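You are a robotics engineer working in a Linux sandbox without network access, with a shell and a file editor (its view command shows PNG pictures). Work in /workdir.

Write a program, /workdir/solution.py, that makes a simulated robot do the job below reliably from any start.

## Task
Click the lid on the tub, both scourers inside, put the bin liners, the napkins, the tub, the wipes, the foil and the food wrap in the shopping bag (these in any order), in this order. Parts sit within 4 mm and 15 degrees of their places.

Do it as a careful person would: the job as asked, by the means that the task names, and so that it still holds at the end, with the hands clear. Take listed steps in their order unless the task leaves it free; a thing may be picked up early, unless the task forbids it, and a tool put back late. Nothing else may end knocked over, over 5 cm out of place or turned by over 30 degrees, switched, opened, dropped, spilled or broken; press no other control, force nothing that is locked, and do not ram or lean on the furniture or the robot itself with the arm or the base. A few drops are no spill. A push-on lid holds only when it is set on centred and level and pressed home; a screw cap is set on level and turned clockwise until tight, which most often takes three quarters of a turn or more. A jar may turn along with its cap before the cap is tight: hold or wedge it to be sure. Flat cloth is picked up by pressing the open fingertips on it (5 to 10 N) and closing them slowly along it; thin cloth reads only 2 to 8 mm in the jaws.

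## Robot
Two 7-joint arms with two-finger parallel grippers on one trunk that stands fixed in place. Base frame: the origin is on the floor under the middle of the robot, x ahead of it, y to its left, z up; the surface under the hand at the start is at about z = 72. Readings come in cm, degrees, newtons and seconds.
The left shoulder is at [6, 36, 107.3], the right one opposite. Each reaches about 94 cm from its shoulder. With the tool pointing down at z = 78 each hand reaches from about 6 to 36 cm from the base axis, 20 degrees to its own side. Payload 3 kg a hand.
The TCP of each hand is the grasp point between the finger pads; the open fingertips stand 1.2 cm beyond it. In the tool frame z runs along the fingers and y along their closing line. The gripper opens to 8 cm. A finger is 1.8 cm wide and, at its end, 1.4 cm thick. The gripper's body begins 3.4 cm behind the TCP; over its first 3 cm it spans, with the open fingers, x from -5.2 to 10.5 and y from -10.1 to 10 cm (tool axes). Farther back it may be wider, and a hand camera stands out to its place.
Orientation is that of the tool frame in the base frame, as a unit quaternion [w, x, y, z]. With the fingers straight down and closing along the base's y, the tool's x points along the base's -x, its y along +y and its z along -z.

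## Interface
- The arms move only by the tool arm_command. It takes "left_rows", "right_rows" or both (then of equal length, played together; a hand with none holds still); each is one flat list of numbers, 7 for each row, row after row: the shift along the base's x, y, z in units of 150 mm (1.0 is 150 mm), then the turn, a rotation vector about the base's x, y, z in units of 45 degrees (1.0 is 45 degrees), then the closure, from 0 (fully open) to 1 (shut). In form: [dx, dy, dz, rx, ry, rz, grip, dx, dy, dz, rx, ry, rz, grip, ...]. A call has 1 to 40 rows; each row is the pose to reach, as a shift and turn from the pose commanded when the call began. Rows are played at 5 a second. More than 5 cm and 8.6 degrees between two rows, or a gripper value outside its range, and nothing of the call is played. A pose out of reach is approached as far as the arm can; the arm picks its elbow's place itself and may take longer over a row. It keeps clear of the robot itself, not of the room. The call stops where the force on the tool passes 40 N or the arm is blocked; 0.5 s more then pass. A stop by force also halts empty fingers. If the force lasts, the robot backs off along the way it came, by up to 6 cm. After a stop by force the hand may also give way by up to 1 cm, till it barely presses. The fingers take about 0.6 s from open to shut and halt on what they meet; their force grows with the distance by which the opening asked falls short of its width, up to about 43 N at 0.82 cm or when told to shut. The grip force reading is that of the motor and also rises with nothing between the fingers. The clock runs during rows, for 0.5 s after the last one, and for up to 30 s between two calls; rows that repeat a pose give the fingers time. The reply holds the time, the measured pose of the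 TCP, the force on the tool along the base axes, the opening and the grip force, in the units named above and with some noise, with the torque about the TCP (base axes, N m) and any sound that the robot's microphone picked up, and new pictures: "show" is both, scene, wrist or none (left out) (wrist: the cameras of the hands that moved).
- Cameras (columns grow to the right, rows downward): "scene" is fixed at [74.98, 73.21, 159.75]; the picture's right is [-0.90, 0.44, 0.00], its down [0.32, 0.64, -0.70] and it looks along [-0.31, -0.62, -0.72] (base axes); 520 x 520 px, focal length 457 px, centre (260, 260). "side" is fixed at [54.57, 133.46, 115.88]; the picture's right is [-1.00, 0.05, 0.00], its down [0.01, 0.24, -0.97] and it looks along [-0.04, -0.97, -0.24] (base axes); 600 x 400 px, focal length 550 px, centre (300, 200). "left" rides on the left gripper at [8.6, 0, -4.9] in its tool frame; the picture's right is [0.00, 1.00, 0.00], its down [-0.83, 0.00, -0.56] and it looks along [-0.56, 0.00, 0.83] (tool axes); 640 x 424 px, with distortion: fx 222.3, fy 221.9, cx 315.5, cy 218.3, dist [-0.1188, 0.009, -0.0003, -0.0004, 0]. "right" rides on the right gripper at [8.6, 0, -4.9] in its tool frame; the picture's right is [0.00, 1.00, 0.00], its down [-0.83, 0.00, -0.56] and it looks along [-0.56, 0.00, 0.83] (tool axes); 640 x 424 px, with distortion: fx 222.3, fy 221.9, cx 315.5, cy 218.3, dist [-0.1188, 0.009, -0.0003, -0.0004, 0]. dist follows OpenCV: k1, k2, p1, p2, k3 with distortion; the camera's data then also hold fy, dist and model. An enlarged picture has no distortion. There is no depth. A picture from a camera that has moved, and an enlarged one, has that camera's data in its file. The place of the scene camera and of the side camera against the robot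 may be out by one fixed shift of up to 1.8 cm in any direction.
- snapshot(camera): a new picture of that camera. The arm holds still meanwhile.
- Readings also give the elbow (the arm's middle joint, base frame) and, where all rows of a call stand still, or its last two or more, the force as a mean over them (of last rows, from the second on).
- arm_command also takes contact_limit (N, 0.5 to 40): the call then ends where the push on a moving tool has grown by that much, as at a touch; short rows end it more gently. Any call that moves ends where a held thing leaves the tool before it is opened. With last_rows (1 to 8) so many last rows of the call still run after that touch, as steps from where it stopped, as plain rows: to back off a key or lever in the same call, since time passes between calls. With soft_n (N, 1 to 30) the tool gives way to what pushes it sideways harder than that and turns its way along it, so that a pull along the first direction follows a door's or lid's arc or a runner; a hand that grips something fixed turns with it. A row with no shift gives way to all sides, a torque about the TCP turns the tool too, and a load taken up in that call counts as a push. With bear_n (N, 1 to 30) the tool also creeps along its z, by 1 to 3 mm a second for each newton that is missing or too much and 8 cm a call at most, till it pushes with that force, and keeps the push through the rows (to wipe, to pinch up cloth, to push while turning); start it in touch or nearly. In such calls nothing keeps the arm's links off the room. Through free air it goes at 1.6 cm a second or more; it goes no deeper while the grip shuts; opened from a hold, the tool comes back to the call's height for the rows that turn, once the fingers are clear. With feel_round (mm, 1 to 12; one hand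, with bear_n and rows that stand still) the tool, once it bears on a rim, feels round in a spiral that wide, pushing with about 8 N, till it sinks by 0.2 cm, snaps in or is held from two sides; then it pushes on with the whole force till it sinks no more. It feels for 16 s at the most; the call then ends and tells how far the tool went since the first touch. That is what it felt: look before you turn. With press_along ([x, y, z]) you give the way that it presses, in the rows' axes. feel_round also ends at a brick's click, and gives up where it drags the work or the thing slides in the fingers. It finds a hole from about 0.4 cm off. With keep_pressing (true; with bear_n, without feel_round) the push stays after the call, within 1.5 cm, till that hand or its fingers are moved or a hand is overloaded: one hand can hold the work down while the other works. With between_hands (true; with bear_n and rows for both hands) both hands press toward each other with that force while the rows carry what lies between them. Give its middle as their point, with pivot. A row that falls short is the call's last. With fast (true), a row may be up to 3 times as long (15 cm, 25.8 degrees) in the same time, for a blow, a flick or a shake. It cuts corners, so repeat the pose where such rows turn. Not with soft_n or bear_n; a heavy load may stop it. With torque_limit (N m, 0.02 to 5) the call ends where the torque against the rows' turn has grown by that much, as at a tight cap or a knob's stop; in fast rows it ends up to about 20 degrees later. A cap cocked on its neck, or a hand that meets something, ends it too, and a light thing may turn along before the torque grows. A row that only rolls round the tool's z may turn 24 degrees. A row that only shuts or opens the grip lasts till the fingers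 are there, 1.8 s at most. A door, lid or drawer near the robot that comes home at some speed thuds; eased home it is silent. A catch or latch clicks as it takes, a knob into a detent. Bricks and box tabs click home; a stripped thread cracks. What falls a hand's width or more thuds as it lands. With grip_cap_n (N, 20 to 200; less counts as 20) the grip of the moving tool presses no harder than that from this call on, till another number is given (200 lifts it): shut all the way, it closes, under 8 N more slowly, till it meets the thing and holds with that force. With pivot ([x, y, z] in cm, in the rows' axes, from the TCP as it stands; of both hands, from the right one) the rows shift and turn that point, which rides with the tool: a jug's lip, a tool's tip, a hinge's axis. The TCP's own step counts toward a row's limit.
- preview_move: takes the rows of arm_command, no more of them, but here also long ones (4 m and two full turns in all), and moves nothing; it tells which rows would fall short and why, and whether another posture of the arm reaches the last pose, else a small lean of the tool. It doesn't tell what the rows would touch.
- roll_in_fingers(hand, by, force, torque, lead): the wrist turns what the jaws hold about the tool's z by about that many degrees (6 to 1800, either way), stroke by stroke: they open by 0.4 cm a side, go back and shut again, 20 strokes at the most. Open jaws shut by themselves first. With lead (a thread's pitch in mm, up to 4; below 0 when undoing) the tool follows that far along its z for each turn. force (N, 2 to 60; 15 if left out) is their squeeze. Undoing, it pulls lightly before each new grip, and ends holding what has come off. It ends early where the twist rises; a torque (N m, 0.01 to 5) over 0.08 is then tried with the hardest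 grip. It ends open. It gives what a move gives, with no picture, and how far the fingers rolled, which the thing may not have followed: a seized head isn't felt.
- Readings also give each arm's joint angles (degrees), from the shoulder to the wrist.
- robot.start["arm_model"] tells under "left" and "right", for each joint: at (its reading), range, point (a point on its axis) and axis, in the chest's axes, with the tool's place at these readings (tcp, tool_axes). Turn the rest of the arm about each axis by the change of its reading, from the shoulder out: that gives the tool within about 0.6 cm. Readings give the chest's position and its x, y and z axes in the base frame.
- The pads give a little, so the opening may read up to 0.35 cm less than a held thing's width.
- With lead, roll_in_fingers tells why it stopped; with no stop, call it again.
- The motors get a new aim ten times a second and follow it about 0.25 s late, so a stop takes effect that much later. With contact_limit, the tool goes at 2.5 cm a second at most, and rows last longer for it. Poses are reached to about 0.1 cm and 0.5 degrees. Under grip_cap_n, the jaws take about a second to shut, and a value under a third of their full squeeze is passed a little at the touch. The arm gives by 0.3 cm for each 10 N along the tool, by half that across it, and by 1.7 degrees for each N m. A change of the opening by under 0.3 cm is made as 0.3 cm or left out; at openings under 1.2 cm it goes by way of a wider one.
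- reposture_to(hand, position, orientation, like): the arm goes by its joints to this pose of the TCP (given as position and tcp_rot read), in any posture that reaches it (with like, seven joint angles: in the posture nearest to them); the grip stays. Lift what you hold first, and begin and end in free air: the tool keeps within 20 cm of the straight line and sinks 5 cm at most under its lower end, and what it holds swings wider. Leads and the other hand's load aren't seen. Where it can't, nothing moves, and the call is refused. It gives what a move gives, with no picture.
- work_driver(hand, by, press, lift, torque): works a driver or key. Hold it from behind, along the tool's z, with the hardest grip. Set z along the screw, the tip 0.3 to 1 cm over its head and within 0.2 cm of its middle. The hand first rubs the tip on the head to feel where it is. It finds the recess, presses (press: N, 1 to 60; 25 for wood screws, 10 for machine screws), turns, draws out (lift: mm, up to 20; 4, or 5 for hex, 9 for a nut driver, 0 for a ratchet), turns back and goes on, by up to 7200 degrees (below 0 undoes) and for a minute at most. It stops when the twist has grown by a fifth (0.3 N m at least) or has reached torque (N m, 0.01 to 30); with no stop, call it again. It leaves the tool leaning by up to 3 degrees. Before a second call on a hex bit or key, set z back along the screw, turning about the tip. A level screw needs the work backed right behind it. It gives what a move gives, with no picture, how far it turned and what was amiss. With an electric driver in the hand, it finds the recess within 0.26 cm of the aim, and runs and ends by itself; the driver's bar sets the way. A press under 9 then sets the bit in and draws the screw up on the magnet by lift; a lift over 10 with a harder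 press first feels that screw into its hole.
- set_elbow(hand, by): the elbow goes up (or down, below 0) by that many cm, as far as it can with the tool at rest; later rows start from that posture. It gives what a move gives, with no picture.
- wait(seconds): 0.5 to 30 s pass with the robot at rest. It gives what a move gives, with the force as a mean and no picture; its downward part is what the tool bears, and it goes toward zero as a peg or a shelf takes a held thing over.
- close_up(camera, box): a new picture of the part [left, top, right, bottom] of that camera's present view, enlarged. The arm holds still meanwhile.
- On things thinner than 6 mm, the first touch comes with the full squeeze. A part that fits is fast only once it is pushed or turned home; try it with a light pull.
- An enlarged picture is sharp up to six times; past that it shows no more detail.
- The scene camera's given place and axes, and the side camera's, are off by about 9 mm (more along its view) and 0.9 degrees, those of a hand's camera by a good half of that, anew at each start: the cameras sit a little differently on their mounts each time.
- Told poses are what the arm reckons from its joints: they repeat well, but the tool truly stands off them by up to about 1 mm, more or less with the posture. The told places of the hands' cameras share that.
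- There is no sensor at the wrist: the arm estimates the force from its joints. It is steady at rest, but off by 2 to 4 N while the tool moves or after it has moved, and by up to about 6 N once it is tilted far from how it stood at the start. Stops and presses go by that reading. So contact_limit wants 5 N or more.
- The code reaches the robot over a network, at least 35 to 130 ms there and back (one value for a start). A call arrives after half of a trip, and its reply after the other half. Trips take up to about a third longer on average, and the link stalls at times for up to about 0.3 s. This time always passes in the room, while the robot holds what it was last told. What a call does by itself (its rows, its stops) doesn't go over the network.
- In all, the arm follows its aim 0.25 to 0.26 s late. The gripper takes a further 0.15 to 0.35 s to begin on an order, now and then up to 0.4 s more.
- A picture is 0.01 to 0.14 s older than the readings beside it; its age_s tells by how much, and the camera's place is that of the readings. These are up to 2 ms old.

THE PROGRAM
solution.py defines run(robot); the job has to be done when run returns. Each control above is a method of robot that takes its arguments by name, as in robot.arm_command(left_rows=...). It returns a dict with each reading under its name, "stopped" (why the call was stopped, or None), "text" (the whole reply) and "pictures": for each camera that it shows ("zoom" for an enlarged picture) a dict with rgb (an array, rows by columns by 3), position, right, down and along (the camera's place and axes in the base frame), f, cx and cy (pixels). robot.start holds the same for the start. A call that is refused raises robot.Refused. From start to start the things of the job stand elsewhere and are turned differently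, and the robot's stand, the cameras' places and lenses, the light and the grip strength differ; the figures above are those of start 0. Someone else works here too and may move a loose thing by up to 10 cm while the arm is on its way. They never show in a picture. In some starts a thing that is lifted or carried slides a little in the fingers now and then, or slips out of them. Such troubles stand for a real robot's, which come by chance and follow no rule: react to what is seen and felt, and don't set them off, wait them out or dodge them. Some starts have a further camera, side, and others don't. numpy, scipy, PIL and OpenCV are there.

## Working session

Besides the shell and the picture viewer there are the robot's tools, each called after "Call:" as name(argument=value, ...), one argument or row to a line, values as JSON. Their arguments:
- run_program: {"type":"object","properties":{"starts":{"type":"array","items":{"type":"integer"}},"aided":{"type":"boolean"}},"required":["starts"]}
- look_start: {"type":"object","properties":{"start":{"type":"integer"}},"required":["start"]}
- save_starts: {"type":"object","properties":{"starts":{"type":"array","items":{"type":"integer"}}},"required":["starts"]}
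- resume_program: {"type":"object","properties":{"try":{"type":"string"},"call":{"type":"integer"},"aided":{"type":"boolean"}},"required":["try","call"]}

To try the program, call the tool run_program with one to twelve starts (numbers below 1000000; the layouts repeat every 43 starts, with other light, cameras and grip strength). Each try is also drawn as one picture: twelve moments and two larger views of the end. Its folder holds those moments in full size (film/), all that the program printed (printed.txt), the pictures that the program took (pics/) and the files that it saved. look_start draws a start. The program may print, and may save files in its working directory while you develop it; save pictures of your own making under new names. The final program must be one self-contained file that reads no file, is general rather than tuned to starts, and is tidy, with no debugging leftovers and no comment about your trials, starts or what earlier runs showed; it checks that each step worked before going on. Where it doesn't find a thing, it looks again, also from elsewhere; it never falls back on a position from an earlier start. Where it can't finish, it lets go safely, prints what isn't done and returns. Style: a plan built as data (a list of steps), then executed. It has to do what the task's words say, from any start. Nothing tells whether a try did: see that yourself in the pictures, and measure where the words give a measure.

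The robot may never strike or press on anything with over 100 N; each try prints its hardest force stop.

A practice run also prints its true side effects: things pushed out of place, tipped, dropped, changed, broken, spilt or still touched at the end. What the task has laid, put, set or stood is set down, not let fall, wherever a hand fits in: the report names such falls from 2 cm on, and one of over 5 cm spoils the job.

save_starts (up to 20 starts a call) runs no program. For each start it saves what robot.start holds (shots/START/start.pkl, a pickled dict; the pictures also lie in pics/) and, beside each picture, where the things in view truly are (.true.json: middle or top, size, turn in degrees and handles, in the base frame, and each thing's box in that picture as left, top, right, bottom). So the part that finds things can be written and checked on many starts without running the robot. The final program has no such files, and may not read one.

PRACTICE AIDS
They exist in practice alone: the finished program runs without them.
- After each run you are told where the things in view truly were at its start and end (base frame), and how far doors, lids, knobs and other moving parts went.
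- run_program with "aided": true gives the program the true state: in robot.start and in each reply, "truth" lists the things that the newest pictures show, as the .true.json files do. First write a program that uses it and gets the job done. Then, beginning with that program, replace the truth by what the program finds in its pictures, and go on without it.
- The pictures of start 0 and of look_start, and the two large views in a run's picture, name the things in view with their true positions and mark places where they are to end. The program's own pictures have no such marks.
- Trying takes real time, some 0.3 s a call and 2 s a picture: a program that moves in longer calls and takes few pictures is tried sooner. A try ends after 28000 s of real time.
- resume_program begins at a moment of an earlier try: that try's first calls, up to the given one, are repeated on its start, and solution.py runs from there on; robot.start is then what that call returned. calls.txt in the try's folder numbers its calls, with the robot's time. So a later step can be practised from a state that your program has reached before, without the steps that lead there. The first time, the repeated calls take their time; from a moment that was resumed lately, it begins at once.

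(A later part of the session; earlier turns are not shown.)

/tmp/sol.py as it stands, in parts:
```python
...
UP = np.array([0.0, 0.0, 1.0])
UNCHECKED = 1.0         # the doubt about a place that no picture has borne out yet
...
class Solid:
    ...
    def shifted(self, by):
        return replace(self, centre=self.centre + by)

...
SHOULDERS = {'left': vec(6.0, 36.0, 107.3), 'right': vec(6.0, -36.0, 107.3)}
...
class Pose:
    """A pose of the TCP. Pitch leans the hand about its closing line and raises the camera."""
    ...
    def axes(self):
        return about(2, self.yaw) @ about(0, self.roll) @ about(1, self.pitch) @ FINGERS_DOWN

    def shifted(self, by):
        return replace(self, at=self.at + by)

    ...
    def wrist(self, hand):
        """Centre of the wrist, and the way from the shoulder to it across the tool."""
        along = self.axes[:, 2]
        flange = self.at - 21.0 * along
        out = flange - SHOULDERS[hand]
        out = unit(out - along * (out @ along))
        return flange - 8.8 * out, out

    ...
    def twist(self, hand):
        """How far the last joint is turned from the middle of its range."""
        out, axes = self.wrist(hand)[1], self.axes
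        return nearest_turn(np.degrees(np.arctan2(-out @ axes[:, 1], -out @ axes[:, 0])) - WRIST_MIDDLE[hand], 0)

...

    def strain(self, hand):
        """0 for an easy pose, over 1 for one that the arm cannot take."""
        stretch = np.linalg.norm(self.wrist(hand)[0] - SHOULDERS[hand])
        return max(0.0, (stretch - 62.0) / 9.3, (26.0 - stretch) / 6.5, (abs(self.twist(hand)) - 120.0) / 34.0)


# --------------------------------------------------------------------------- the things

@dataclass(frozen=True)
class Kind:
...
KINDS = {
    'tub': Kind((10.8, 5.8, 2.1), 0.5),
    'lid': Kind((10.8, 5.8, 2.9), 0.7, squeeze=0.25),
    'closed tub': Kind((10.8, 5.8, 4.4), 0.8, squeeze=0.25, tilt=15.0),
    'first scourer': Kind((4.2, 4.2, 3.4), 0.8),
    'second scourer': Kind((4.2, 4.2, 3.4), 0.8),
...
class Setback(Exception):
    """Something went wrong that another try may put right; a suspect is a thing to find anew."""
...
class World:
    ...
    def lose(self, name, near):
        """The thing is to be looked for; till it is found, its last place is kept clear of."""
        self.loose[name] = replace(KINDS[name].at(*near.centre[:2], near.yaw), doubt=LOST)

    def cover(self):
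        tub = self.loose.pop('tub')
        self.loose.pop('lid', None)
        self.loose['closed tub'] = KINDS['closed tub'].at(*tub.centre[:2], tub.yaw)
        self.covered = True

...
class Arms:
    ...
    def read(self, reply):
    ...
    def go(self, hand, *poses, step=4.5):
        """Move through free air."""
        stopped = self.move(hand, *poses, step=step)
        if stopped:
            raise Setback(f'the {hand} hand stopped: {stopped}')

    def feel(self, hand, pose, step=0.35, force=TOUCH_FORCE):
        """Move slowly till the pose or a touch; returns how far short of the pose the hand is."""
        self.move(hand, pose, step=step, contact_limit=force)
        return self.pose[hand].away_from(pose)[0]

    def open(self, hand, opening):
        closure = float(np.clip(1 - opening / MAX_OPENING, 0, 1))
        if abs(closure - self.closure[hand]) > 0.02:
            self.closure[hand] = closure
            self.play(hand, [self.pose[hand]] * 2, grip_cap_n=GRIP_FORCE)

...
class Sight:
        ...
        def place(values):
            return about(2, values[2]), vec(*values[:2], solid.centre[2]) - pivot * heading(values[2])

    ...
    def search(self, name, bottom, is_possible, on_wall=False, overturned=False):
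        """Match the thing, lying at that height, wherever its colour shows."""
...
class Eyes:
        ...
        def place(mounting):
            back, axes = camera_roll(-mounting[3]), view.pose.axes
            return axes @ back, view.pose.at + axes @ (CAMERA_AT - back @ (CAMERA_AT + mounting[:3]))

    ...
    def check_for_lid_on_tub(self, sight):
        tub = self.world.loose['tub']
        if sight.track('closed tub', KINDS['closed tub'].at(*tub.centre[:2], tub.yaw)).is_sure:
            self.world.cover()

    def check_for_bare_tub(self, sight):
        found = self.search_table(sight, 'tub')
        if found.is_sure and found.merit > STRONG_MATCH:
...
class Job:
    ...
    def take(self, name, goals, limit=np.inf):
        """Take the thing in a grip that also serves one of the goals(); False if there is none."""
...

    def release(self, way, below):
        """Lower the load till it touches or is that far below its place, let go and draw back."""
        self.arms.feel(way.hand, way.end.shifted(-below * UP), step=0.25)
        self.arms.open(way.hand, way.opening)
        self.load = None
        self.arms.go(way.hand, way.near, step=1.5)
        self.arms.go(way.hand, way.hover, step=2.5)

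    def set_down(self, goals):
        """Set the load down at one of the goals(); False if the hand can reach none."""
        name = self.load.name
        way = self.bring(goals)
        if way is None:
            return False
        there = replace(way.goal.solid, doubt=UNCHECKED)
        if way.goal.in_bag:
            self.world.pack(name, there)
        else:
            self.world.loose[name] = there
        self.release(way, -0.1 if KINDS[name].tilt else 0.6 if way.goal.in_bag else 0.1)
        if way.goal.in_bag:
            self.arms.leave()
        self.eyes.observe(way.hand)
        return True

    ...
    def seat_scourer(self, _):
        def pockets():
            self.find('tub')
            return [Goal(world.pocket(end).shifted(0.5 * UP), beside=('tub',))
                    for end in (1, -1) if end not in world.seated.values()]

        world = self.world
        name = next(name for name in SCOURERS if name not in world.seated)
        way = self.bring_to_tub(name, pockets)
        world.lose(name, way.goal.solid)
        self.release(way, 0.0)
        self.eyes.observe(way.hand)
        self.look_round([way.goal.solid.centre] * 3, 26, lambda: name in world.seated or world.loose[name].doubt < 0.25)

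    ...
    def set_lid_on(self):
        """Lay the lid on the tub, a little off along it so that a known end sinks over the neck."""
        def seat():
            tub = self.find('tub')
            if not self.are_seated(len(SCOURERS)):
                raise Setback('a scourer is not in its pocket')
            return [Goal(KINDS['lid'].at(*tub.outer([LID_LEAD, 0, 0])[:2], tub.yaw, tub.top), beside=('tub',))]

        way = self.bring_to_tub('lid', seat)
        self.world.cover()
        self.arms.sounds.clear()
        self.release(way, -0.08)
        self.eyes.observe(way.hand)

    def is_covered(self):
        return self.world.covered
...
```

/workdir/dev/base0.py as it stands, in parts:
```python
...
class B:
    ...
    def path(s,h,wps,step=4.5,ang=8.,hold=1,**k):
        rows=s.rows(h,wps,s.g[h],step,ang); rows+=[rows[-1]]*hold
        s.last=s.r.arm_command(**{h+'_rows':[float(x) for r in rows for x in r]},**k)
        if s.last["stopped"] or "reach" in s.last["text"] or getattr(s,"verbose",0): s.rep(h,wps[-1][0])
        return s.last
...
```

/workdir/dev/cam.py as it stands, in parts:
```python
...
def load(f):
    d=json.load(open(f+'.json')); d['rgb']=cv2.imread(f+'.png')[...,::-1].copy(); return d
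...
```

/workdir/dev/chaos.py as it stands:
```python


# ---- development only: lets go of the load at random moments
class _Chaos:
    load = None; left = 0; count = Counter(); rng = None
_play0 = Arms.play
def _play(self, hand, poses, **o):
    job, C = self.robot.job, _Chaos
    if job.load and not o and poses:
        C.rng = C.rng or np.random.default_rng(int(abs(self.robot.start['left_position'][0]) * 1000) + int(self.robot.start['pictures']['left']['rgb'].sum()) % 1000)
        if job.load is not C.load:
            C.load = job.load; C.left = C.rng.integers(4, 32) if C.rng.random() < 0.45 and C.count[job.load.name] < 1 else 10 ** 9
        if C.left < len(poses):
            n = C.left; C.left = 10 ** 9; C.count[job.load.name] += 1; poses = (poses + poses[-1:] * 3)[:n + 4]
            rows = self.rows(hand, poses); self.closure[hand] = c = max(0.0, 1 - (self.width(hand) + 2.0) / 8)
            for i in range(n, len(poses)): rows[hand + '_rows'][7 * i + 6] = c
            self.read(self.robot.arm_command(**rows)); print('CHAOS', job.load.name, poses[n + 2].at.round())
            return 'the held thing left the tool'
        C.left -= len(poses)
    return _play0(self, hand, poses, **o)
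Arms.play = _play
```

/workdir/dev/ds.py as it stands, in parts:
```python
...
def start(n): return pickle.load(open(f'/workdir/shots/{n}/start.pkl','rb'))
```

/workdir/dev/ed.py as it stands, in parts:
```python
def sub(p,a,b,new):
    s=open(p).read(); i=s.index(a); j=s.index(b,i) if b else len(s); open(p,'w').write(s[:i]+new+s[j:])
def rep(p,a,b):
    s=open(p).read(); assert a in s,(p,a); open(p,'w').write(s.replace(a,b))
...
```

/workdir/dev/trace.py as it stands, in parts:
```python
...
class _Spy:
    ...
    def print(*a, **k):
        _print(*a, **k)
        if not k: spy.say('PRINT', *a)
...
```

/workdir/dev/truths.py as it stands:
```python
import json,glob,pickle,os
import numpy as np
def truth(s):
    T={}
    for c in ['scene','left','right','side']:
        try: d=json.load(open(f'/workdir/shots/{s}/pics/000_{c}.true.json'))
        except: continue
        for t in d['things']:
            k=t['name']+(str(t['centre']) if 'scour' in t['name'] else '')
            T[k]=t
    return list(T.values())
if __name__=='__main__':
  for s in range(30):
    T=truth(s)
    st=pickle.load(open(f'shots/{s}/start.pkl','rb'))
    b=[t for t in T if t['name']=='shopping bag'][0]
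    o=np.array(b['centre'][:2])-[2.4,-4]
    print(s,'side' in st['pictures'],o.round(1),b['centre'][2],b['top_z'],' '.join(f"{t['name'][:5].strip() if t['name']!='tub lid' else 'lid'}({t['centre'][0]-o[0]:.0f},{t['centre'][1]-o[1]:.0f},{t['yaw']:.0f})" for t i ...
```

```bash
cd /workdir && cat dev/build.sh dev/ed.py && cat runs/091_start7/printed.txt | grep -n -i "setback\|done\|fallen" | head -30; ls dev
```

```text
#!/bin/bash
# build.sh aided|trace|final
cd /workdir
case $1 in
 aided) cat src/[a-d]_*.py dev/aided_eyes.py src/f_*.py dev/trace.py > ${2:-solution.py};;
 trace) cat src/[a-f]_*.py dev/trace.py > ${2:-solution.py};;
 chaos) cat src/[a-f]_*.py dev/trace.py dev/chaos.py > ${2:-solution.py};;
 final) cat src/[a-f]_*.py > ${2:-solution.py};;
esac
def sub(p,a,b,new):
    s=open(p).read(); i=s.index(a); j=s.index(b,i) if b else len(s); open(p,'w').write(s[:i]+new+s[j:])
def rep(p,a,b):
    s=open(p).read(); assert a in s,(p,a); open(p,'w').write(s.replace(a,b))
G,W,P,A,E,J=['/workdir/src/'+n+'.py' for n in('a_geometry','b_world','c_planner','d_arms','e_eyes','f_job')]
1:Setback: the tub is out of reach
2:Setback: the tub is out of reach
3:Setback: the tub is out of reach
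4:Setback: no sign of the second scourer on the table
5:Setback: the lid does not click
6:Setback: the lid does not click
7:Setback: the lid does not click
8:Setback: a scourer is not in its pocket
9:Setback: the lid does not click
10:Setback: the lid does not click
11:Setback: the lid does not click
12:Setback: the lid does not click
13:Setback: the lid does not click
14:Setback: the lid does not click
15:Not done: set the lid on the tub; click the lid home; fold the handles out of the way; bag the food wrap; bag the bin liners; bag the foil; bag the wipes; bag the napkins; bag the closed tub
aided_eyes.py
base0.py
build.sh
cam.py
cases.py
chaos.py
chaos2.py
dbg.py
ds.py
e1.py
e2.py
e3.py
e4.py
e5.py
e6.py
e7.py
ed.py
eye.py
fallback_047.py
fallback_061.py
fallback_070.py
fallback_086.py
feas.py
last.py
lg.sh
m.py
mc.py
mock.py
mocksum.sh
mont.py
pack.py
pack2.py
pm.py
resume.py
resume2.py
shots.py
trace.py
truths.py
tumble.py
vis.py
x1.py
x2.py
x3.py
x4.py
x5.py
x6.py
x7.py
xa.sh
xv.sh
```

```bash
cd /workdir && cat dev/mock.py dev/mocksum.sh dev/trace.py dev/lg.sh
```

```text
# kinematic stand-in: checks the planner's choices on the saved layouts
import sys,os,pickle,importlib.util,numpy as np,time
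sys.path.insert(0,'/workdir/dev')
from truths import truth
from scipy.spatial.transform import Rotation as Rot
os.system('/workdir/dev/build.sh aided /tmp/mock_sol.py')
sp=importlib.util.spec_from_file_location('ms','/tmp/mock_sol.py'); M=importlib.util.module_from_spec(sp); sys.modules['ms']=M; sp.loader.exec_module(M)
class R:
    class Refused(Exception): pass
    def __init__(s,n):
        s.start=pickle.load(open(f'/workdir/shots/{n}/start.pkl','rb')); s.start['truth']=truth(n); s.r={k:v for k,v in s.start.items() if k not in('pictures','truth')}; s.r['text']='heard: snap'
    def preview_move(s,**k): return dict(text='ok')
    def snapshot(s,camera): return dict(truth=[],pictures={'a':{}})
    def arm_command(s,**k):
        h='left' if 'left_rows' in k else 'right'; rows=np.reshape(k[h+'_rows'],(-1,7)); assert len(rows)<=40
        pp=np.vstack([[0]*3,rows[:,:3]*15]); assert np.linalg.norm(np.diff(pp,axis=0),axis=1).max()<5
        rr=Rot.from_rotvec(np.vstack([[0]*3,rows[:,3:6]*45]),degrees=True); assert np.degrees((rr[1:]*rr[:-1].inv()).magnitude()).max()<8.6
        r=dict(s.r); r[h+'_position']=list((np.array(r[h+'_position'])+pp[-1]).round(2)); w,x,y,z=r[h+'_tcp_rot']
        x,y,z,w=(rr[-1]*Rot.from_quat([x,y,z,w])).as_quat(); r[h+'_tcp_rot']=[w,x,y,z]; r['time']=round(r['time']+.2*len(rows)+.6,1)
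        if rows[-1,6]<1: r[h+'_grip_width']=8*(1-rows[-1,6])
        elif not s.spy.job.load:
            L=s.spy.job.world.loose.values(); t=min(L,key=lambda t:t.distance(r[h+'_position'])); r[h+'_grip_width']=t.size[1]-.1
        r[h+'_position']=[float(v) for v in r[h+'_position']]; s.r=r; return r
for n in map(int,sys.argv[1:]):
    os.makedirs(f'/tmp/mock/{n}',exist_ok=True); os.chdir(f'/tmp/mock/{n}')
    r=R(n); I=M._Spy.__init__
    def init(s,rb,I=I): I(s,rb); rb.spy=s
    M._Spy.__init__=init; t=time.time(); print('--- start',n); M.run(r); M._Spy.__init__=I; print('cpu',round(time.time()-t,1))
#!/bin/bash
for s in "$@"; do echo "--- $s"; grep -E 'Setback|shove|Not done' /tmp/mock/$s/log.txt | cut -c1-150 | head -4; grep -E 'placement' /tmp/mock/$s/log.txt | uniq -f 4 -w 12 | awk '{printf "%s:%s ", $5, $0 ~ /c[0-9]/ ? substr($0, match($0,/ c[0-9]/)+2,3) : "-"} END {print ""}'; done


# ---- development only: log of calls, pictures and beliefs
import pickle as _pickle, time as _time
class _Spy:
    def __init__(s, robot):
        s._r = robot; s.start = robot.start; s.Refused = robot.Refused; s.n = 0; s.shots = []; s.log = open('log.txt', 'w'); s.t = 0; s.job = None
    def __getattr__(s, name):
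        f = getattr(s._r, name)
        def call(**k):
            s.n += 1
            try: r = f(**k)
            except s.Refused as e:
                s.say('REFUSED', name, e); raise
            s.t = r.get('time', s.t)
            if name == 'arm_command':
                h = 'left' if 'left_rows' in k else 'right'
                extra = [x[:160] for x in r['text'].split('\n') if not x.startswith(('left_', 'right_', 'time', 'chest', 'truth', 'stops so', 'left joints', 'right joints')) and 'joints allow' not in x]
                s.say(h[0], len(k[h + '_rows']) // 7, r[h + '_position'], 'F', r[h + '_contact_force'], 'w', r[h + '_grip_width'], 'ff', r[h + '_finger_force'], 'q', [round(x) for x in r[h + '_joint angles']], {a: b for a, b in k.items() if 'rows' not in a and 'cap' not in a} or '', *extra)
            elif name == 'reposture_to':
                s.say('REPOSTURE', k['hand'], r[k['hand'] + '_joint angles'], r['stopped'])
            elif name == 'preview_move':
                if 'fall short' in r['text']: s.say('preview', r['text'][:300].replace('\n', ' | '))
            elif name in ('snapshot', 'close_up'):
                j = s.job; h = k['camera']
                s.shots.append(dict(n=s.n, t=s.t, hand=h, truth=r.get('truth'), step=s.step, pose=dict(vars(j.arms.pose[h])), width=j.arms.width(h),
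                    load=j.load and (j.load.name, dict(vars(j.load.grip))), seated=dict(j.world.seated), packed={n: dict(vars(j.world.from_bag(x))) for n, x in j.world.packed.items()},
                    loose={n: dict(vars(x)) for n, x in j.world.loose.items()}, bag=j.world.bag and dict(vars(j.world.bag)), cam={a: b for a, b in list(r['pictures'].values())[0].items() if a != 'rgb'}))
            return r
        return call
    def say(s, *a):
        print(f'#{s.n} t={s.t}', *a, file=s.log, flush=True)
_run, _attempt, _print, _observe = run, Job.attempt, print, Eyes.observe
def _attempt2(self, action, *arguments):
    spy = self.arms.robot; spy.job = self; spy.step = action.__name__ + ' ' + str(list(arguments)); spy.say('=====', spy.step)
    return _attempt(self, action, *arguments)
Job.attempt = _attempt2
def _observe2(self, hand, load=None, picture=None):
    w = self.world; state = lambda: {**w.loose, **{'@' + n: x for n, x in w.packed.items()}, 'bag': w.bag, 'table': w.table}
    before = state(); dr = w.drooping; t = _time.process_time(); r = _observe(self, hand, load, picture); spy = self.robot; out = []
    truth = (spy.shots[-1]['truth'] if not picture else None) or []
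    for n, x in state().items():
        if x is before.get(n) or (x and before.get(n) and np.linalg.norm(x.centre - before[n].centre) < .05 and x.doubt == before[n].doubt): continue
        if n[0] == '@': x = w.from_bag(x)
        key = {'lid': 'tub lid', 'closed tub': 'tub', 'first scourer': 'steel scourer', 'second scourer': 'steel scourer', 'bag': 'shopping bag'}.get(n.strip('@'), n.strip('@'))
        e = min([np.linalg.norm((x.centre - q['centre'] + ([.7, 0, 0] if n == 'bag' else 0))[:2]) for q in truth if q['name'] == key], default=None)
        out.append(f"{n[:8]} " + ('LOST' if x.doubt == LOST else f"({x.centre[0]:.1f},{x.centre[1]:.1f},{x.yaw:.0f}) d{x.doubt:.2f}" + ('' if e is None else f" e{e:.2f}" + '!!' * bool(e > .5 + x.doubt))))
    spy.say(f'seen {_time.process_time() - t:.1f}s', '; '.join(out), dict(w.seated) if not w.covered and w.seated else '', f'droop {w.drooping}' if w.drooping != dr else '')
    if not picture:
        spy.shots[-1].update(mount=np.median(self.mountings[hand] or [np.zeros(4)], axis=0), table=w.table and dict(vars(w.table)), covered=w.covered); _pickle.dump(spy.shots, open('shots.pkl', 'wb'))
    return r
Eyes.observe = _observe2
def _moved(self, hand, name):
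    known = self.world.loose[name]; f = self.look(hand).track(name, known); s = self.robot.shots[-1]
    s.update(mount=np.median(self.mountings[hand] or [np.zeros(4)], axis=0), table=dict(vars(self.world.table)), covered=self.world.covered)
    d = np.linalg.norm(f.solid.centre - known.centre)
    self.robot.say('LASTLOOK', name, f'| merit {f.merit:.2f} seen {f.seen:.2f} doubt {f.solid.doubt:.2f} shift {d:.2f}')
    return f.merit < POOR_MATCH or f.is_sure and d > 0.9
Eyes.has_moved = _moved
def _wrap(cls, name, fmt):
    f = getattr(cls, name)
    def g(self, *a, **k):
        t = _time.process_time(); r = f(self, *a, **k); self.arms.robot.say(name, f'{_time.process_time() - t:.1f}s', fmt(a, r)); return r
    setattr(cls, name, g)
def _p(p): return f'{p.at.round(1)} y{p.yaw:.0f} p{p.pitch:.0f} r{p.roll:.0f}'
def _w(w): return w and f'{w.hand} c{w.cost:.1f} {_p(w.end)} o{w.opening:.1f} {w.grip and round(w.grip.along, 2)} step{(w.hover.at - w.end.at)[:2].round(1)}'
_wrap(Planner, 'transfer', lambda a, r: f'{a[0]} {_w(r)}')
_wrap(Planner, 'placement', lambda a, r: f'{a[0]} {_w(r)}')
_wrap(Planner, 'shove', lambda a, r: f'{a[0]} {r and _w(r[0])} {r and r[1].round(1)}')
_wrap(Planner, 'free_spots', lambda a, r: f'{a[0]} {a[2]} {len(r)}')
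_wrap(Planner, 'handle_arc', lambda a, r: r and f'{r[0]} {_p(r[1][1])} {_p(r[1][-2])}')
_wrap(Planner, 'viewpoint', lambda a, r: r and f'{r[0]} {_p(r[1])}')
def run(robot):
    global print
    spy = _Spy(robot)
    def print(*a, **k):
        _print(*a, **k)
        if not k: spy.say('PRINT', *a)
    _run(spy)
    _print('end', spy.t)
#!/bin/bash
# lg.sh run_start [from-call] [to-call]: the log without plain moves
awk -v a=${2:-0} -v b=${3:-99999} '{n=substr($1,2)+0} n>=a && n<=b' /workdir/runs/${1/_/_start}/log.txt | if [ -z "$ALL" ]; then awk '!($3=="l"||$3=="r") || /stopped|heard/'; else cat; fi | cut -c1-${W:-230}
```

```bash
cd /workdir && export OMP_NUM_THREADS=1 && cp -r src /tmp/src_before && ls shots | sort -n | tr '\n' ' ' && (time timeout 500 python3 dev/mock.py 7 18 22 38) 2>&1 | tail -30
```

```text
0 1 2 3 4 5 6 7 8 9 10 11 12 13 14 15 16 17 18 19 20 21 22 23 24 25 26 27 28 29 Setback: Eyes.observe() takes from 2 to 3 positional arguments but 4 were given
Setback: Eyes.observe() takes from 2 to 3 positional arguments but 4 were given
Not done: find the bag; find the things; seat the first scourer; seat the second scourer; set the lid on the tub; click the lid home; bag the food wrap; bag the bin liners; bag the foil; bag the wipes; bag the napkins; bag the closed tub
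end 0
cpu 0.0
--- start 22
Setback: Eyes.observe() takes from 2 to 3 positional arguments but 4 were given
Setback: Eyes.observe() takes from 2 to 3 positional arguments but 4 were given
Setback: Eyes.observe() takes from 2 to 3 positional arguments but 4 were given
Setback: Eyes.observe() takes from 2 to 3 positional arguments but 4 were given
Setback: Eyes.observe() takes from 2 to 3 positional arguments but 4 were given
Setback: Eyes.observe() takes from 2 to 3 positional arguments but 4 were given
Setback: Eyes.observe() takes from 2 to 3 positional arguments but 4 were given
Setback: Eyes.observe() takes from 2 to 3 positional arguments but 4 were given
Setback: Eyes.observe() takes from 2 to 3 positional arguments but 4 were given
Setback: Eyes.observe() takes from 2 to 3 positional arguments but 4 were given
Not done: find the bag; find the things; seat the first scourer; seat the second scourer; set the lid on the tub; click the lid home; bag the food wrap; bag the bin liners; bag the foil; bag the wipes; bag the napkins; bag the closed tub
end 0
cpu 0.0
Traceback (most recent call last):
  File "/workdir/dev/mock.py", line 26, in <module>
    r=R(n); I=M._Spy.__init__
  File "/workdir/dev/mock.py", line 11, in __init__
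    s.start=pickle.load(open(f'/workdir/shots/{n}/start.pkl','rb')); s.start['truth']=truth(n); s.r={k:v for k,v in s.start.items() if k not in('pictures','truth')}; s.r['text']='heard: snap'
                        ~~~~^^^^^^^^^^^^^^^^^^^^^^^^^^^^^^^^^^^^^^
FileNotFoundError: [Errno 2] No such file or directory: '/workdir/shots/38/start.pkl'

real	0m0.411s
user	0m0.275s
sys	0m0.057s
```

```bash
cd /workdir && W=260 ALL=1 dev/lg.sh 091_7 60 150 | cut -c1-260
```

```text
#60 t=75.9 l 6 [52.19, 21.29, 76.03] F [-0.3, 2.0, 0.5] w 4.1 ff 21.7 q [-5, 36, 20, 148, 3, -29, -25] 
#61 t=78.0 l 8 [52.15, 21.3, 74.59] F [0.7, 3.7, 0.8] w 4.1 ff 21.9 q [-5, 38, 20, 147, 3, -30, -25] {'contact_limit': 8}
#62 t=79.6 l 2 [52.15, 21.3, 74.59] F [0.6, 3.9, 0.1] w 6.8 ff 0.0 q [-5, 38, 20, 147, 3, -30, -25] 
#63 t=81.0 l 4 [52.04, 21.34, 78.2] F [-1.3, 2.0, -1.6] w 6.8 ff 0.0 q [-6, 31, 21, 150, 3, -26, -24] 
#64 t=82.2 l 3 [52.19, 21.31, 81.74] F [-1.0, 1.1, -0.7] w 6.8 ff 0.0 q [-8, 24, 24, 153, 2, -22, -21] 
#65 t=82.2 seen 1.5s lid (64.0,24.4,151) d0.41 e0.13; bin line (70.3,10.8,146) d0.49 e0.55; second s (52.1,21.2,147) d0.18 e0.19 {'first scourer': 1} 
#66 t=85.9 l 6 [52.13, 21.39, 98.07] F [-0.8, 2.8, 0.0] w 6.8 ff 0.0 q [-103, 19, 111, 153, -42, 10, 15] 
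#67 t=87.1 l 2 [52.14, 21.42, 98.06] F [-1.3, 2.2, 0.4] w 8.0 ff 0.0 q [-103, 19, 111, 153, -42, 10, 15] 
#68 t=87.1 seen 1.5s lid (63.9,24.4,151) d0.31 e0.20; bin line (70.2,10.7,144) d0.44 e0.44 {'first scourer': 1} 
#68 t=87.1 ===== seat_scourer [2]
#70 t=87.1 transfer 1.1s second scourer left c1.4 [52.1 21.1 74.6] y-30 p-28 r0 o6.8 0.0 step[0. 0.]
#71 t=90.9 l 1 [52.1, 21.08, 97.98] F [-1.8, 1.9, 0.1] w 8.0 ff 0.0 q [-102, 19, 111, 153, -41, 10, 15] 
#72 t=90.9 seen 0.2s bin line (70.1,10.7,143) d0.44 e0.41; second s (52.1,21.1,146) d0.18 e0.19 {'first scourer': 1} 
#74 t=90.9 transfer 0.1s second scourer left c1.4 [52.1 21.1 74.6] y-30 p-28 r0 o6.8 0.0 step[0. 0.]
#75 t=94.0 l 6 [52.07, 21.16, 81.73] F [-0.7, 1.8, 1.7] w 8.0 ff 0.1 q [-8, 24, 23, 153, 2, -22, -21] 
#76 t=94.0 seen 1.4s bin line (70.2,10.7,144) d0.44 e0.45; second s (52.1,21.2,146) d0.18 e0.12 {'first scourer': 1} 
#78 t=94.0 transfer 0.1s second scourer left c1.3 [52.1 21.2 74.6] y-30 p-28 r0 o6.8 0.0 step[0. 0.]
#79 t=96.5 l 1 [52.2, 21.11, 81.85] F [-1.1, 3.7, 0.2] w 8.0 ff 0.1 q [-8, 24, 23, 153, 2, -21, -21] 
#80 t=97.9 l 2 [52.21, 21.11, 81.86] F [-1.6, 2.9, -0.2] w 6.8 ff 0.1 q [-8, 23, 23, 153, 2, -21, -20] 
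#81 t=99.1 l 3 [52.12, 21.21, 78.2] F [-0.5, 2.0, 0.1] w 6.8 ff 0.1 q [-6, 31, 21, 150, 2, -26, -22] 
#82 t=102.2 l 12 [52.05, 21.19, 74.63] F [-1.7, 3.0, 1.0] w 6.8 ff 0.0 q [-3, 38, 18, 147, 3, -31, -24] {'contact_limit': 8}
#83 t=104.0 l 4 [52.04, 21.21, 74.63] F [-1.7, 3.4, 0.7] w 4.1 ff 22.2 q [-3, 38, 18, 147, 3, -31, -24] 
#84 t=105.2 l 3 [52.07, 21.32, 78.12] F [-0.4, 0.7, -1.6] w 4.1 ff 22.4 q [-5, 31, 20, 150, 2, -27, -22] 
#85 t=106.5 l 3 [52.18, 21.06, 81.85] F [0.8, 2.4, -0.5] w 4.1 ff 21.8 q [-8, 24, 23, 153, 0, -21, -20] 
#86 t=106.5 preview left hand would fall short: row 4 (row 4: joint 6 at its end (1 is at the shoulder); short by 3.5 cm and 0.0 degrees; another posture of the arm reaches the last pose)
#86 t=106.5 placement 0.0s second scourer None
#86 t=106.5 PRINT Setback: the tub is out of reach
#86 t=106.5 ===== recover []
#86 t=106.5 free_spots 2.8s second scourer ('left', 'right') 80
#87 t=106.5 placement 0.1s second scourer left c0.0 [52.1 21.3 74.6] y-30 p-28 r0 o6.8 0.0 step[0. 0.]
#88 t=110.3 l 1 [52.16, 21.32, 81.85] F [0.4, 1.3, 0.9] w 4.1 ff 22.2 q [-8, 24, 23, 153, 0, -21, -20] 
#89 t=110.3 seen 1.2s  {'first scourer': 1} 
#90 t=110.3 placement 0.1s second scourer left c0.0 [52.1 21.3 74.6] y-30 p-28 r0 o6.8 0.0 step[0. 0.]
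#91 t=112.5 l 1 [52.17, 21.36, 81.71] F [-1.3, 1.8, -0.1] w 4.1 ff 21.8 q [-8, 24, 23, 153, 1, -22, -20] 
#92 t=114.3 l 6 [52.09, 21.31, 76.14] F [-2.5, 2.4, 1.8] w 4.1 ff 22.4 q [-4, 35, 19, 149, 2, -29, -23] 
#93 t=116.5 l 8 [52.12, 21.3, 74.62] F [-1.8, 0.0, 2.8] w 4.1 ff 21.6 q [-3, 38, 18, 147, 2, -31, -23] {'contact_limit': 8}
#94 t=117.9 l 2 [52.12, 21.31, 74.52] F [-1.1, 0.8, 1.9] w 6.8 ff 0.1 q [-3, 38, 18, 147, 2, -31, -23] 
#95 t=119.3 l 4 [52.09, 21.32, 78.16] F [-0.9, 2.7, -2.1] w 6.8 ff 0.2 q [-5, 31, 20, 150, 1, -26, -22] 
#96 t=120.5 l 3 [52.15, 21.37, 81.75] F [-1.0, 2.5, -1.3] w 6.8 ff 0.0 q [-9, 24, 23, 153, -1, -21, -19] 
#97 t=120.5 seen 1.1s second s (52.1,21.3,153) d0.18 e0.12 {'first scourer': 1} 
#98 t=123.9 l 6 [52.15, 21.29, 98.07] F [-1.9, 1.0, -0.8] w 6.8 ff 0.1 q [-104, 19, 113, 153, -41, 10, 15] 
#99 t=125.2 l 2 [52.14, 21.31, 98.06] F [-1.6, 1.4, -0.8] w 8.0 ff 0.0 q [-104, 19, 113, 153, -41, 10, 15] 
#100 t=125.2 seen 0.2s bin line (70.1,10.7,143) d0.44 e0.44; second s (52.1,21.2,153) d0.18 e0.10 {'first scourer': 1} 
#100 t=125.2 ===== seat_scourer [2]
#102 t=125.2 transfer 1.2s second scourer left c1.4 [52.1 21.2 74.6] y-30 p-28 r0 o6.8 0.0 step[0. 0.]
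#103 t=128.0 l 1 [52.16, 21.24, 98.05] F [-0.5, 3.1, -1.9] w 8.0 ff 0.1 q [-103, 19, 112, 153, -40, 10, 14] 
#104 t=128.0 seen 1.0s lid (63.9,24.4,151) d0.31 e0.19; bin line (70.1,10.7,143) d0.44 e0.40; second s (52.2,21.2,153) d0.18 e0.13 {'first scourer': 1} 
#106 t=128.0 transfer 0.1s second scourer left c1.4 [52.2 21.2 74.6] y-30 p-28 r0 o6.8 0.0 step[0. 0.]
#107 t=131.6 l 6 [52.2, 21.22, 81.74] F [-2.8, 1.0, 0.4] w 8.0 ff 0.0 q [-8, 24, 24, 153, 2, -21, -21] 
#108 t=131.6 seen 1.4s lid (64.0,24.3,151) d0.31 e0.11; second s (52.1,21.2,154) d0.17 e0.15 {'first scourer': 1} 
#110 t=131.6 preview left hand would fall short: row 9 (row 9: joint 6 at its end (1 is at the shoulder); short by 3.7 cm and 0.0 degrees; another posture of the arm reaches the last pose)
#112 t=131.6 transfer 0.1s second scourer left c1.4 [52.1 21.2 74.6] y-60 p-28 r0 o6.8 0.0 step[0. 0.]
#113 t=135.4 l 6 [52.16, 21.13, 81.85] F [-0.9, 1.1, 1.6] w 8.0 ff 0.0 q [-42, 32, 44, 148, -31, -7, -33] 
#114 t=135.4 seen 1.3s second s (52.1,21.2,153) d0.17 e0.15 {'first scourer': 1} 
#116 t=135.4 transfer 0.1s second scourer left c1.4 [52.1 21.2 74.6] y-60 p-28 r0 o6.8 0.0 step[0. 0.]
#117 t=137.8 l 1 [52.09, 21.16, 81.76] F [-1.1, 2.7, 2.3] w 8.0 ff 0.0 q [-41, 32, 44, 148, -31, -6, -33] 
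#118 t=139.2 l 2 [52.09, 21.15, 81.77] F [-1.1, 2.7, 2.3] w 6.8 ff 0.0 q [-41, 32, 44, 148, -31, -6, -33] 
#119 t=140.4 l 3 [52.15, 21.19, 78.17] F [-1.2, 2.2, 0.1] w 6.8 ff 0.0 q [-33, 37, 35, 146, -31, -11, -35] 
#120 t=143.4 l 12 [52.11, 21.19, 74.65] F [-2.9, 3.4, 0.9] w 6.8 ff 0.0 q [-25, 41, 28, 144, -29, -15, -36] {'contact_limit': 8}
#121 t=145.7 l 4 [52.09, 21.18, 74.65] F [-3.0, 3.3, 1.0] w 4.1 ff 21.9 q [-25, 41, 28, 144, -29, -15, -36] 
#122 t=146.9 l 3 [52.06, 21.12, 78.22] F [-0.4, 2.1, 1.2] w 4.1 ff 21.7 q [-32, 36, 34, 146, -31, -11, -34] 
#123 t=148.1 l 3 [52.2, 21.23, 81.71] F [-1.1, 2.3, -0.2] w 4.1 ff 22.2 q [-42, 32, 44, 148, -32, -6, -32] 
#124 t=148.1 placement 0.0s second scourer left c0.3 [41.4 15.  75.5] y-46 p-28 r0 o6.8 0.0 step[0. 0.]
#125 t=149.9 l 6 [52.19, 21.21, 98.04] F [-0.8, 1.7, -0.5] w 4.08 ff 21.8 q [-92, 33, 100, 150, -29, 21, -29] 
#126 t=151.3 l 4 [41.29, 14.89, 97.95] F [-0.7, 3.9, 0.1] w 4.08 ff 21.6 q [-116, 27, 135, 166, -37, 10, 6] 
#127 t=151.3 seen 0.1s lid (64.0,24.4,151) d0.31 e0.13; bin line (70.0,10.7,143) d0.44 e0.44 {'first scourer': 1} 
#128 t=151.3 placement 0.0s second scourer left c0.3 [41.4 15.  75.5] y-46 p-28 r0 o6.8 0.0 step[0. 0.]
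#129 t=154.4 l 6 [41.39, 14.99, 82.77] F [0.3, 2.4, -0.1] w 4.08 ff 21.6 q [-20, 22, 47, 166, 9, -27, -34] 
#130 t=154.4 seen 0.9s tub (39.7,16.7,134) d0.19 e0.04 {'first scourer': 1} 
#131 t=154.4 preview left hand would fall short: row 4 (row 4: joint 6 at its end (1 is at the shoulder); short by 3.2 cm and 0.0 degrees; another posture of the arm reaches the last pose)
#131 t=154.4 placement 0.0s second scourer None
#131 t=154.4 PRINT Setback: the tub is out of reach
#131 t=154.4 ===== recover []
#131 t=154.4 free_spots 2.4s second scourer ('left', 'right') 80
#132 t=154.4 placement 0.1s second scourer left c0.5 [48.1 21.3 74.6] y-30 p-28 r0 o6.8 0.0 step[0. 0.]
#133 t=159.4 l 4 [48.17, 21.33, 81.82] F [-1.1, 0.1, 0.9] w 4.08 ff 21.6 q [-19, 24, 38, 159, 16, -26, -33] 
#134 t=159.4 seen 1.2s  {'first scourer': 1} 
#135 t=159.4 placement 0.0s second scourer left c0.4 [48.1 21.3 74.6] y-30 p-28 r0 o6.8 0.0 step[0. 0.]
#136 t=161.6 l 1 [48.14, 21.3, 81.81] F [-1.8, 0.2, 0.5] w 4.08 ff 21.8 q [-19, 24, 38, 159, 15, -27, -32] 
#137 t=163.4 l 6 [48.16, 21.27, 77.18] F [-3.3, 0.0, 1.6] w 4.08 ff 21.7 q [0, 32, 16, 156, 0, -33, -18]  left hand out of reach, approached as far as the arm can: row 6 (row 6: joint 6 at its end (1 is at the shoulder); short by 1.1 cm and 0.0 degrees)
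#138 t=164.8 l 12 [48.14, 21.24, 76.8] F [-1.0, 2.9, 1.2] w 4.08 ff 21.5 q [-3, 33, 19, 155, 2, -33, -21] {'contact_limit': 8} left hand out of reach, approached as far as the arm can: row 4 (row 4: joint 6 at its end (1 is at the shoulder); short by 0.5 cm an
#139 t=166.2 l 2 [48.14, 21.24, 76.79] F [-0.9, 2.8, 1.3] w 6.79 ff 0.1 q [-3, 33, 19, 155, 2, -33, -21] 
#140 t=167.2 l 2 [48.18, 21.3, 78.16] F [-1.7, 1.4, -0.6] w 6.79 ff 0.0 q [-3, 29, 20, 156, 2, -31, -21] 
#141 t=168.4 l 3 [48.13, 21.21, 81.8] F [-1.3, 1.3, 0.0] w 6.79 ff 0.0 q [-7, 21, 23, 159, 0, -26, -17] 
#142 t=168.4 seen 1.3s second s LOST {'first scourer': 1} 
#143 t=173.0 l 6 [48.13, 21.27, 98.0] F [-1.7, 2.2, -1.7] w 6.79 ff 0.1 q [-102, 33, 110, 156, -68, 20, 35] 
#144 t=175.1 l 2 [48.13, 21.33, 97.98] F [-1.7, 0.6, -1.7] w 7.98 ff 0.1 q [-103, 33, 110, 156, -68, 20, 35] 
#145 t=175.1 seen 0.5s  {'first scourer': 1} 
#145 t=175.1 ===== seat_scourer [2]
#146 t=175.1 viewpoint 0.0s left [ 40.8  25.5 105.1] y-30 p0 r0
#147 t=177.9 l 6 [40.77, 25.59, 105.17] F [-1.1, 2.2, -1.1] w 7.98 ff 0.0 q [-107, 51, 129, 150, -39, 72, 19] 
#148 t=177.9 seen 0.3s bin line (70.1,10.8,144) d0.44 e0.48; second s (39.3,30.9,9) d0.28 e0.20 {'first scourer': 1} 
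#150 t=177.9 preview left hand would fall short: row 9 (row 9: joint 6 at its end (1 is at the shoulder); short by 3.4 cm and 0.0 degrees; another posture of the arm reaches the last pose)
```

```bash
cd /workdir && cat > /tmp/e.py <<'EOF'
exec(open('/workdir/dev/ed.py').read())
sub(G, '''    def strain(self, hand):''', None, '''    def strain(self, hand):
        """0 for an easy pose, over 1 for one that the arm cannot take."""
        arm = self.wrist(hand)[0] - SHOULDERS[hand]
        stretch = np.linalg.norm(arm)
        to_tool, to_forearm = np.degrees(np.arccos(np.clip(
            [arm @ self.axes[:, 2] / stretch, (stretch ** 2 + 478) / (78.6 * stretch)], -1, 1)))
        return max(0.0, (stretch - 62.0) / 9.3, (26.0 - stretch) / 6.5,
                   (abs(self.twist(hand)) - 120.0) / 34.0, (to_forearm - to_tool + 2.0) / 20.0)
''')
sub(J, '''    def release(self, way, below):''', '''    def set_down(''', '''    def lower(self, way, below):
        """Lower the load till it touches or is that far below its place."""
        short = self.arms.feel(way.hand, way.end.shifted(-below * UP), step=0.25)
        if short > below + 0.7 and not self.arms.reply['stopped']:
            raise Setback(f'the arm does not reach down with the {self.load.name}')

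    def let_go(self, way):
        self.arms.open(way.hand, way.opening)
        self.load = None
        self.arms.go(way.hand, way.near, step=1.5)
        self.arms.go(way.hand, way.hover, step=2.5)

''')
rep(J, '''        there = replace(way.goal.solid, doubt=UNCHECKED)
''', '''        self.lower(way, -0.1 if KINDS[name].tilt else 0.6 if way.goal.in_bag else 0.1)
        there = replace(way.goal.solid, doubt=UNCHECKED)
''')
rep(J, '''        self.release(way, -0.1 if KINDS[name].tilt else 0.6 if way.goal.in_bag else 0.1)
''', '''        self.let_go(way)
''')
rep(J, '''        world.lose(name, way.goal.solid)
        self.release(way, 0.0)
''', '''        self.lower(way, 0.0)
        world.lose(name, way.goal.solid)
        self.let_go(way)
''')
rep(J, '''        self.world.cover()
        self.arms.sounds.clear()
        self.release(way, -0.08)
''', '''        self.arms.sounds.clear()
        self.lower(way, -0.08)
        self.world.cover()
        self.let_go(way)
''')
EOF
python3 /tmp/e.py && dev/build.sh final /tmp/sol.py && cat > /tmp/q6.py <<'EOF'
# strain term against the logged end poses of all earlier runs
import sys,glob,re,numpy as np
sys.path.insert(0,'/tmp')
import sol as M
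seen={}
for f in sorted(glob.glob('/workdir/runs/0[5-9]*/log.txt')):
    for l in open(f):
        m=re.search(r'(transfer|placement) \S+ (.+?) (left|right) c(\S+) \[(.*?)\] y(\S+) p(\S+) r(\S+)',l)
        if m:
            p=M.Pose(np.array(m[5].split(),float),float(m[6]),float(m[7]),float(m[8])); h=m[3]
            arm=p.wrist(h)[0]-M.SHOULDERS[h]; s=np.linalg.norm(arm)
            a,b=np.degrees(np.arccos(np.clip([arm@p.axes[:,2]/s,(s*s+478)/(78.6*s)],-1,1)))
            t=(b-a+2)/20
            if t>0.6:
                st=int(re.search(r'start(\d+)',f)[1])%43
                seen[(st,m[1],m[2],round(t,1))]=(f.split('/')[3],m[5],m[6],m[7],m[8],round(t,2))
for k in sorted(seen): print(k,seen[k])
EOF
python3 /tmp/q6.py
```

```text
(7, 'placement', 'second scourer', np.float64(1.0)) ('091_start7', '52.1 21.3 74.6', '-30', '-28', '0', np.float64(1.01))
(7, 'placement', 'second scourer', np.float64(1.3)) ('091_start7', '48.1 21.3 74.6', '-30', '-28', '0', np.float64(1.29))
(7, 'placement', 'second scourer', np.float64(1.4)) ('091_start7', '41.2 14.9 75.5', '-46', '-28', '0', np.float64(1.41))
(7, 'transfer', 'second scourer', np.float64(1.0)) ('091_start7', '52.2 21.2 74.6', '-30', '-28', '0', np.float64(1.01))
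(7, 'transfer', 'second scourer', np.float64(1.3)) ('061_start93', '48.1 20.4 74.6', '-30', '-28', '0', np.float64(1.28))
(7, 'transfer', 'tub', np.float64(1.5)) ('091_start7', '41.3 16.5 73.9', '-45', '-28', '0', np.float64(1.54))
(13, 'transfer', 'tub', np.float64(0.7)) ('091_start13', '59.4 22.1 73.9', '-15', '-28', '0', np.float64(0.7))
(14, 'transfer', 'second scourer', np.float64(1.7)) ('070_start143', '40.4 15.6 74.6', '-30', '-28', '0', np.float64(1.7))
(24, 'placement', 'second scourer', np.float64(0.7)) ('084_start239', '58.4 22.6 75.5', '-16', '-28', '0', np.float64(0.69))
(24, 'transfer', 'first scourer', np.float64(0.6)) ('052_start67', '36.3 16.7 74.6', '-60', '-15', '0', np.float64(0.61))
(26, 'transfer', 'second scourer', np.float64(0.7)) ('052_start26', '51.9  7.6 74.6', '-30', '-28', '0', np.float64(0.74))
```

```bash
cd /workdir && dev/build.sh trace && python3 -c "import ast;ast.parse(open('solution.py').read())"
```

```text
(no output)
```

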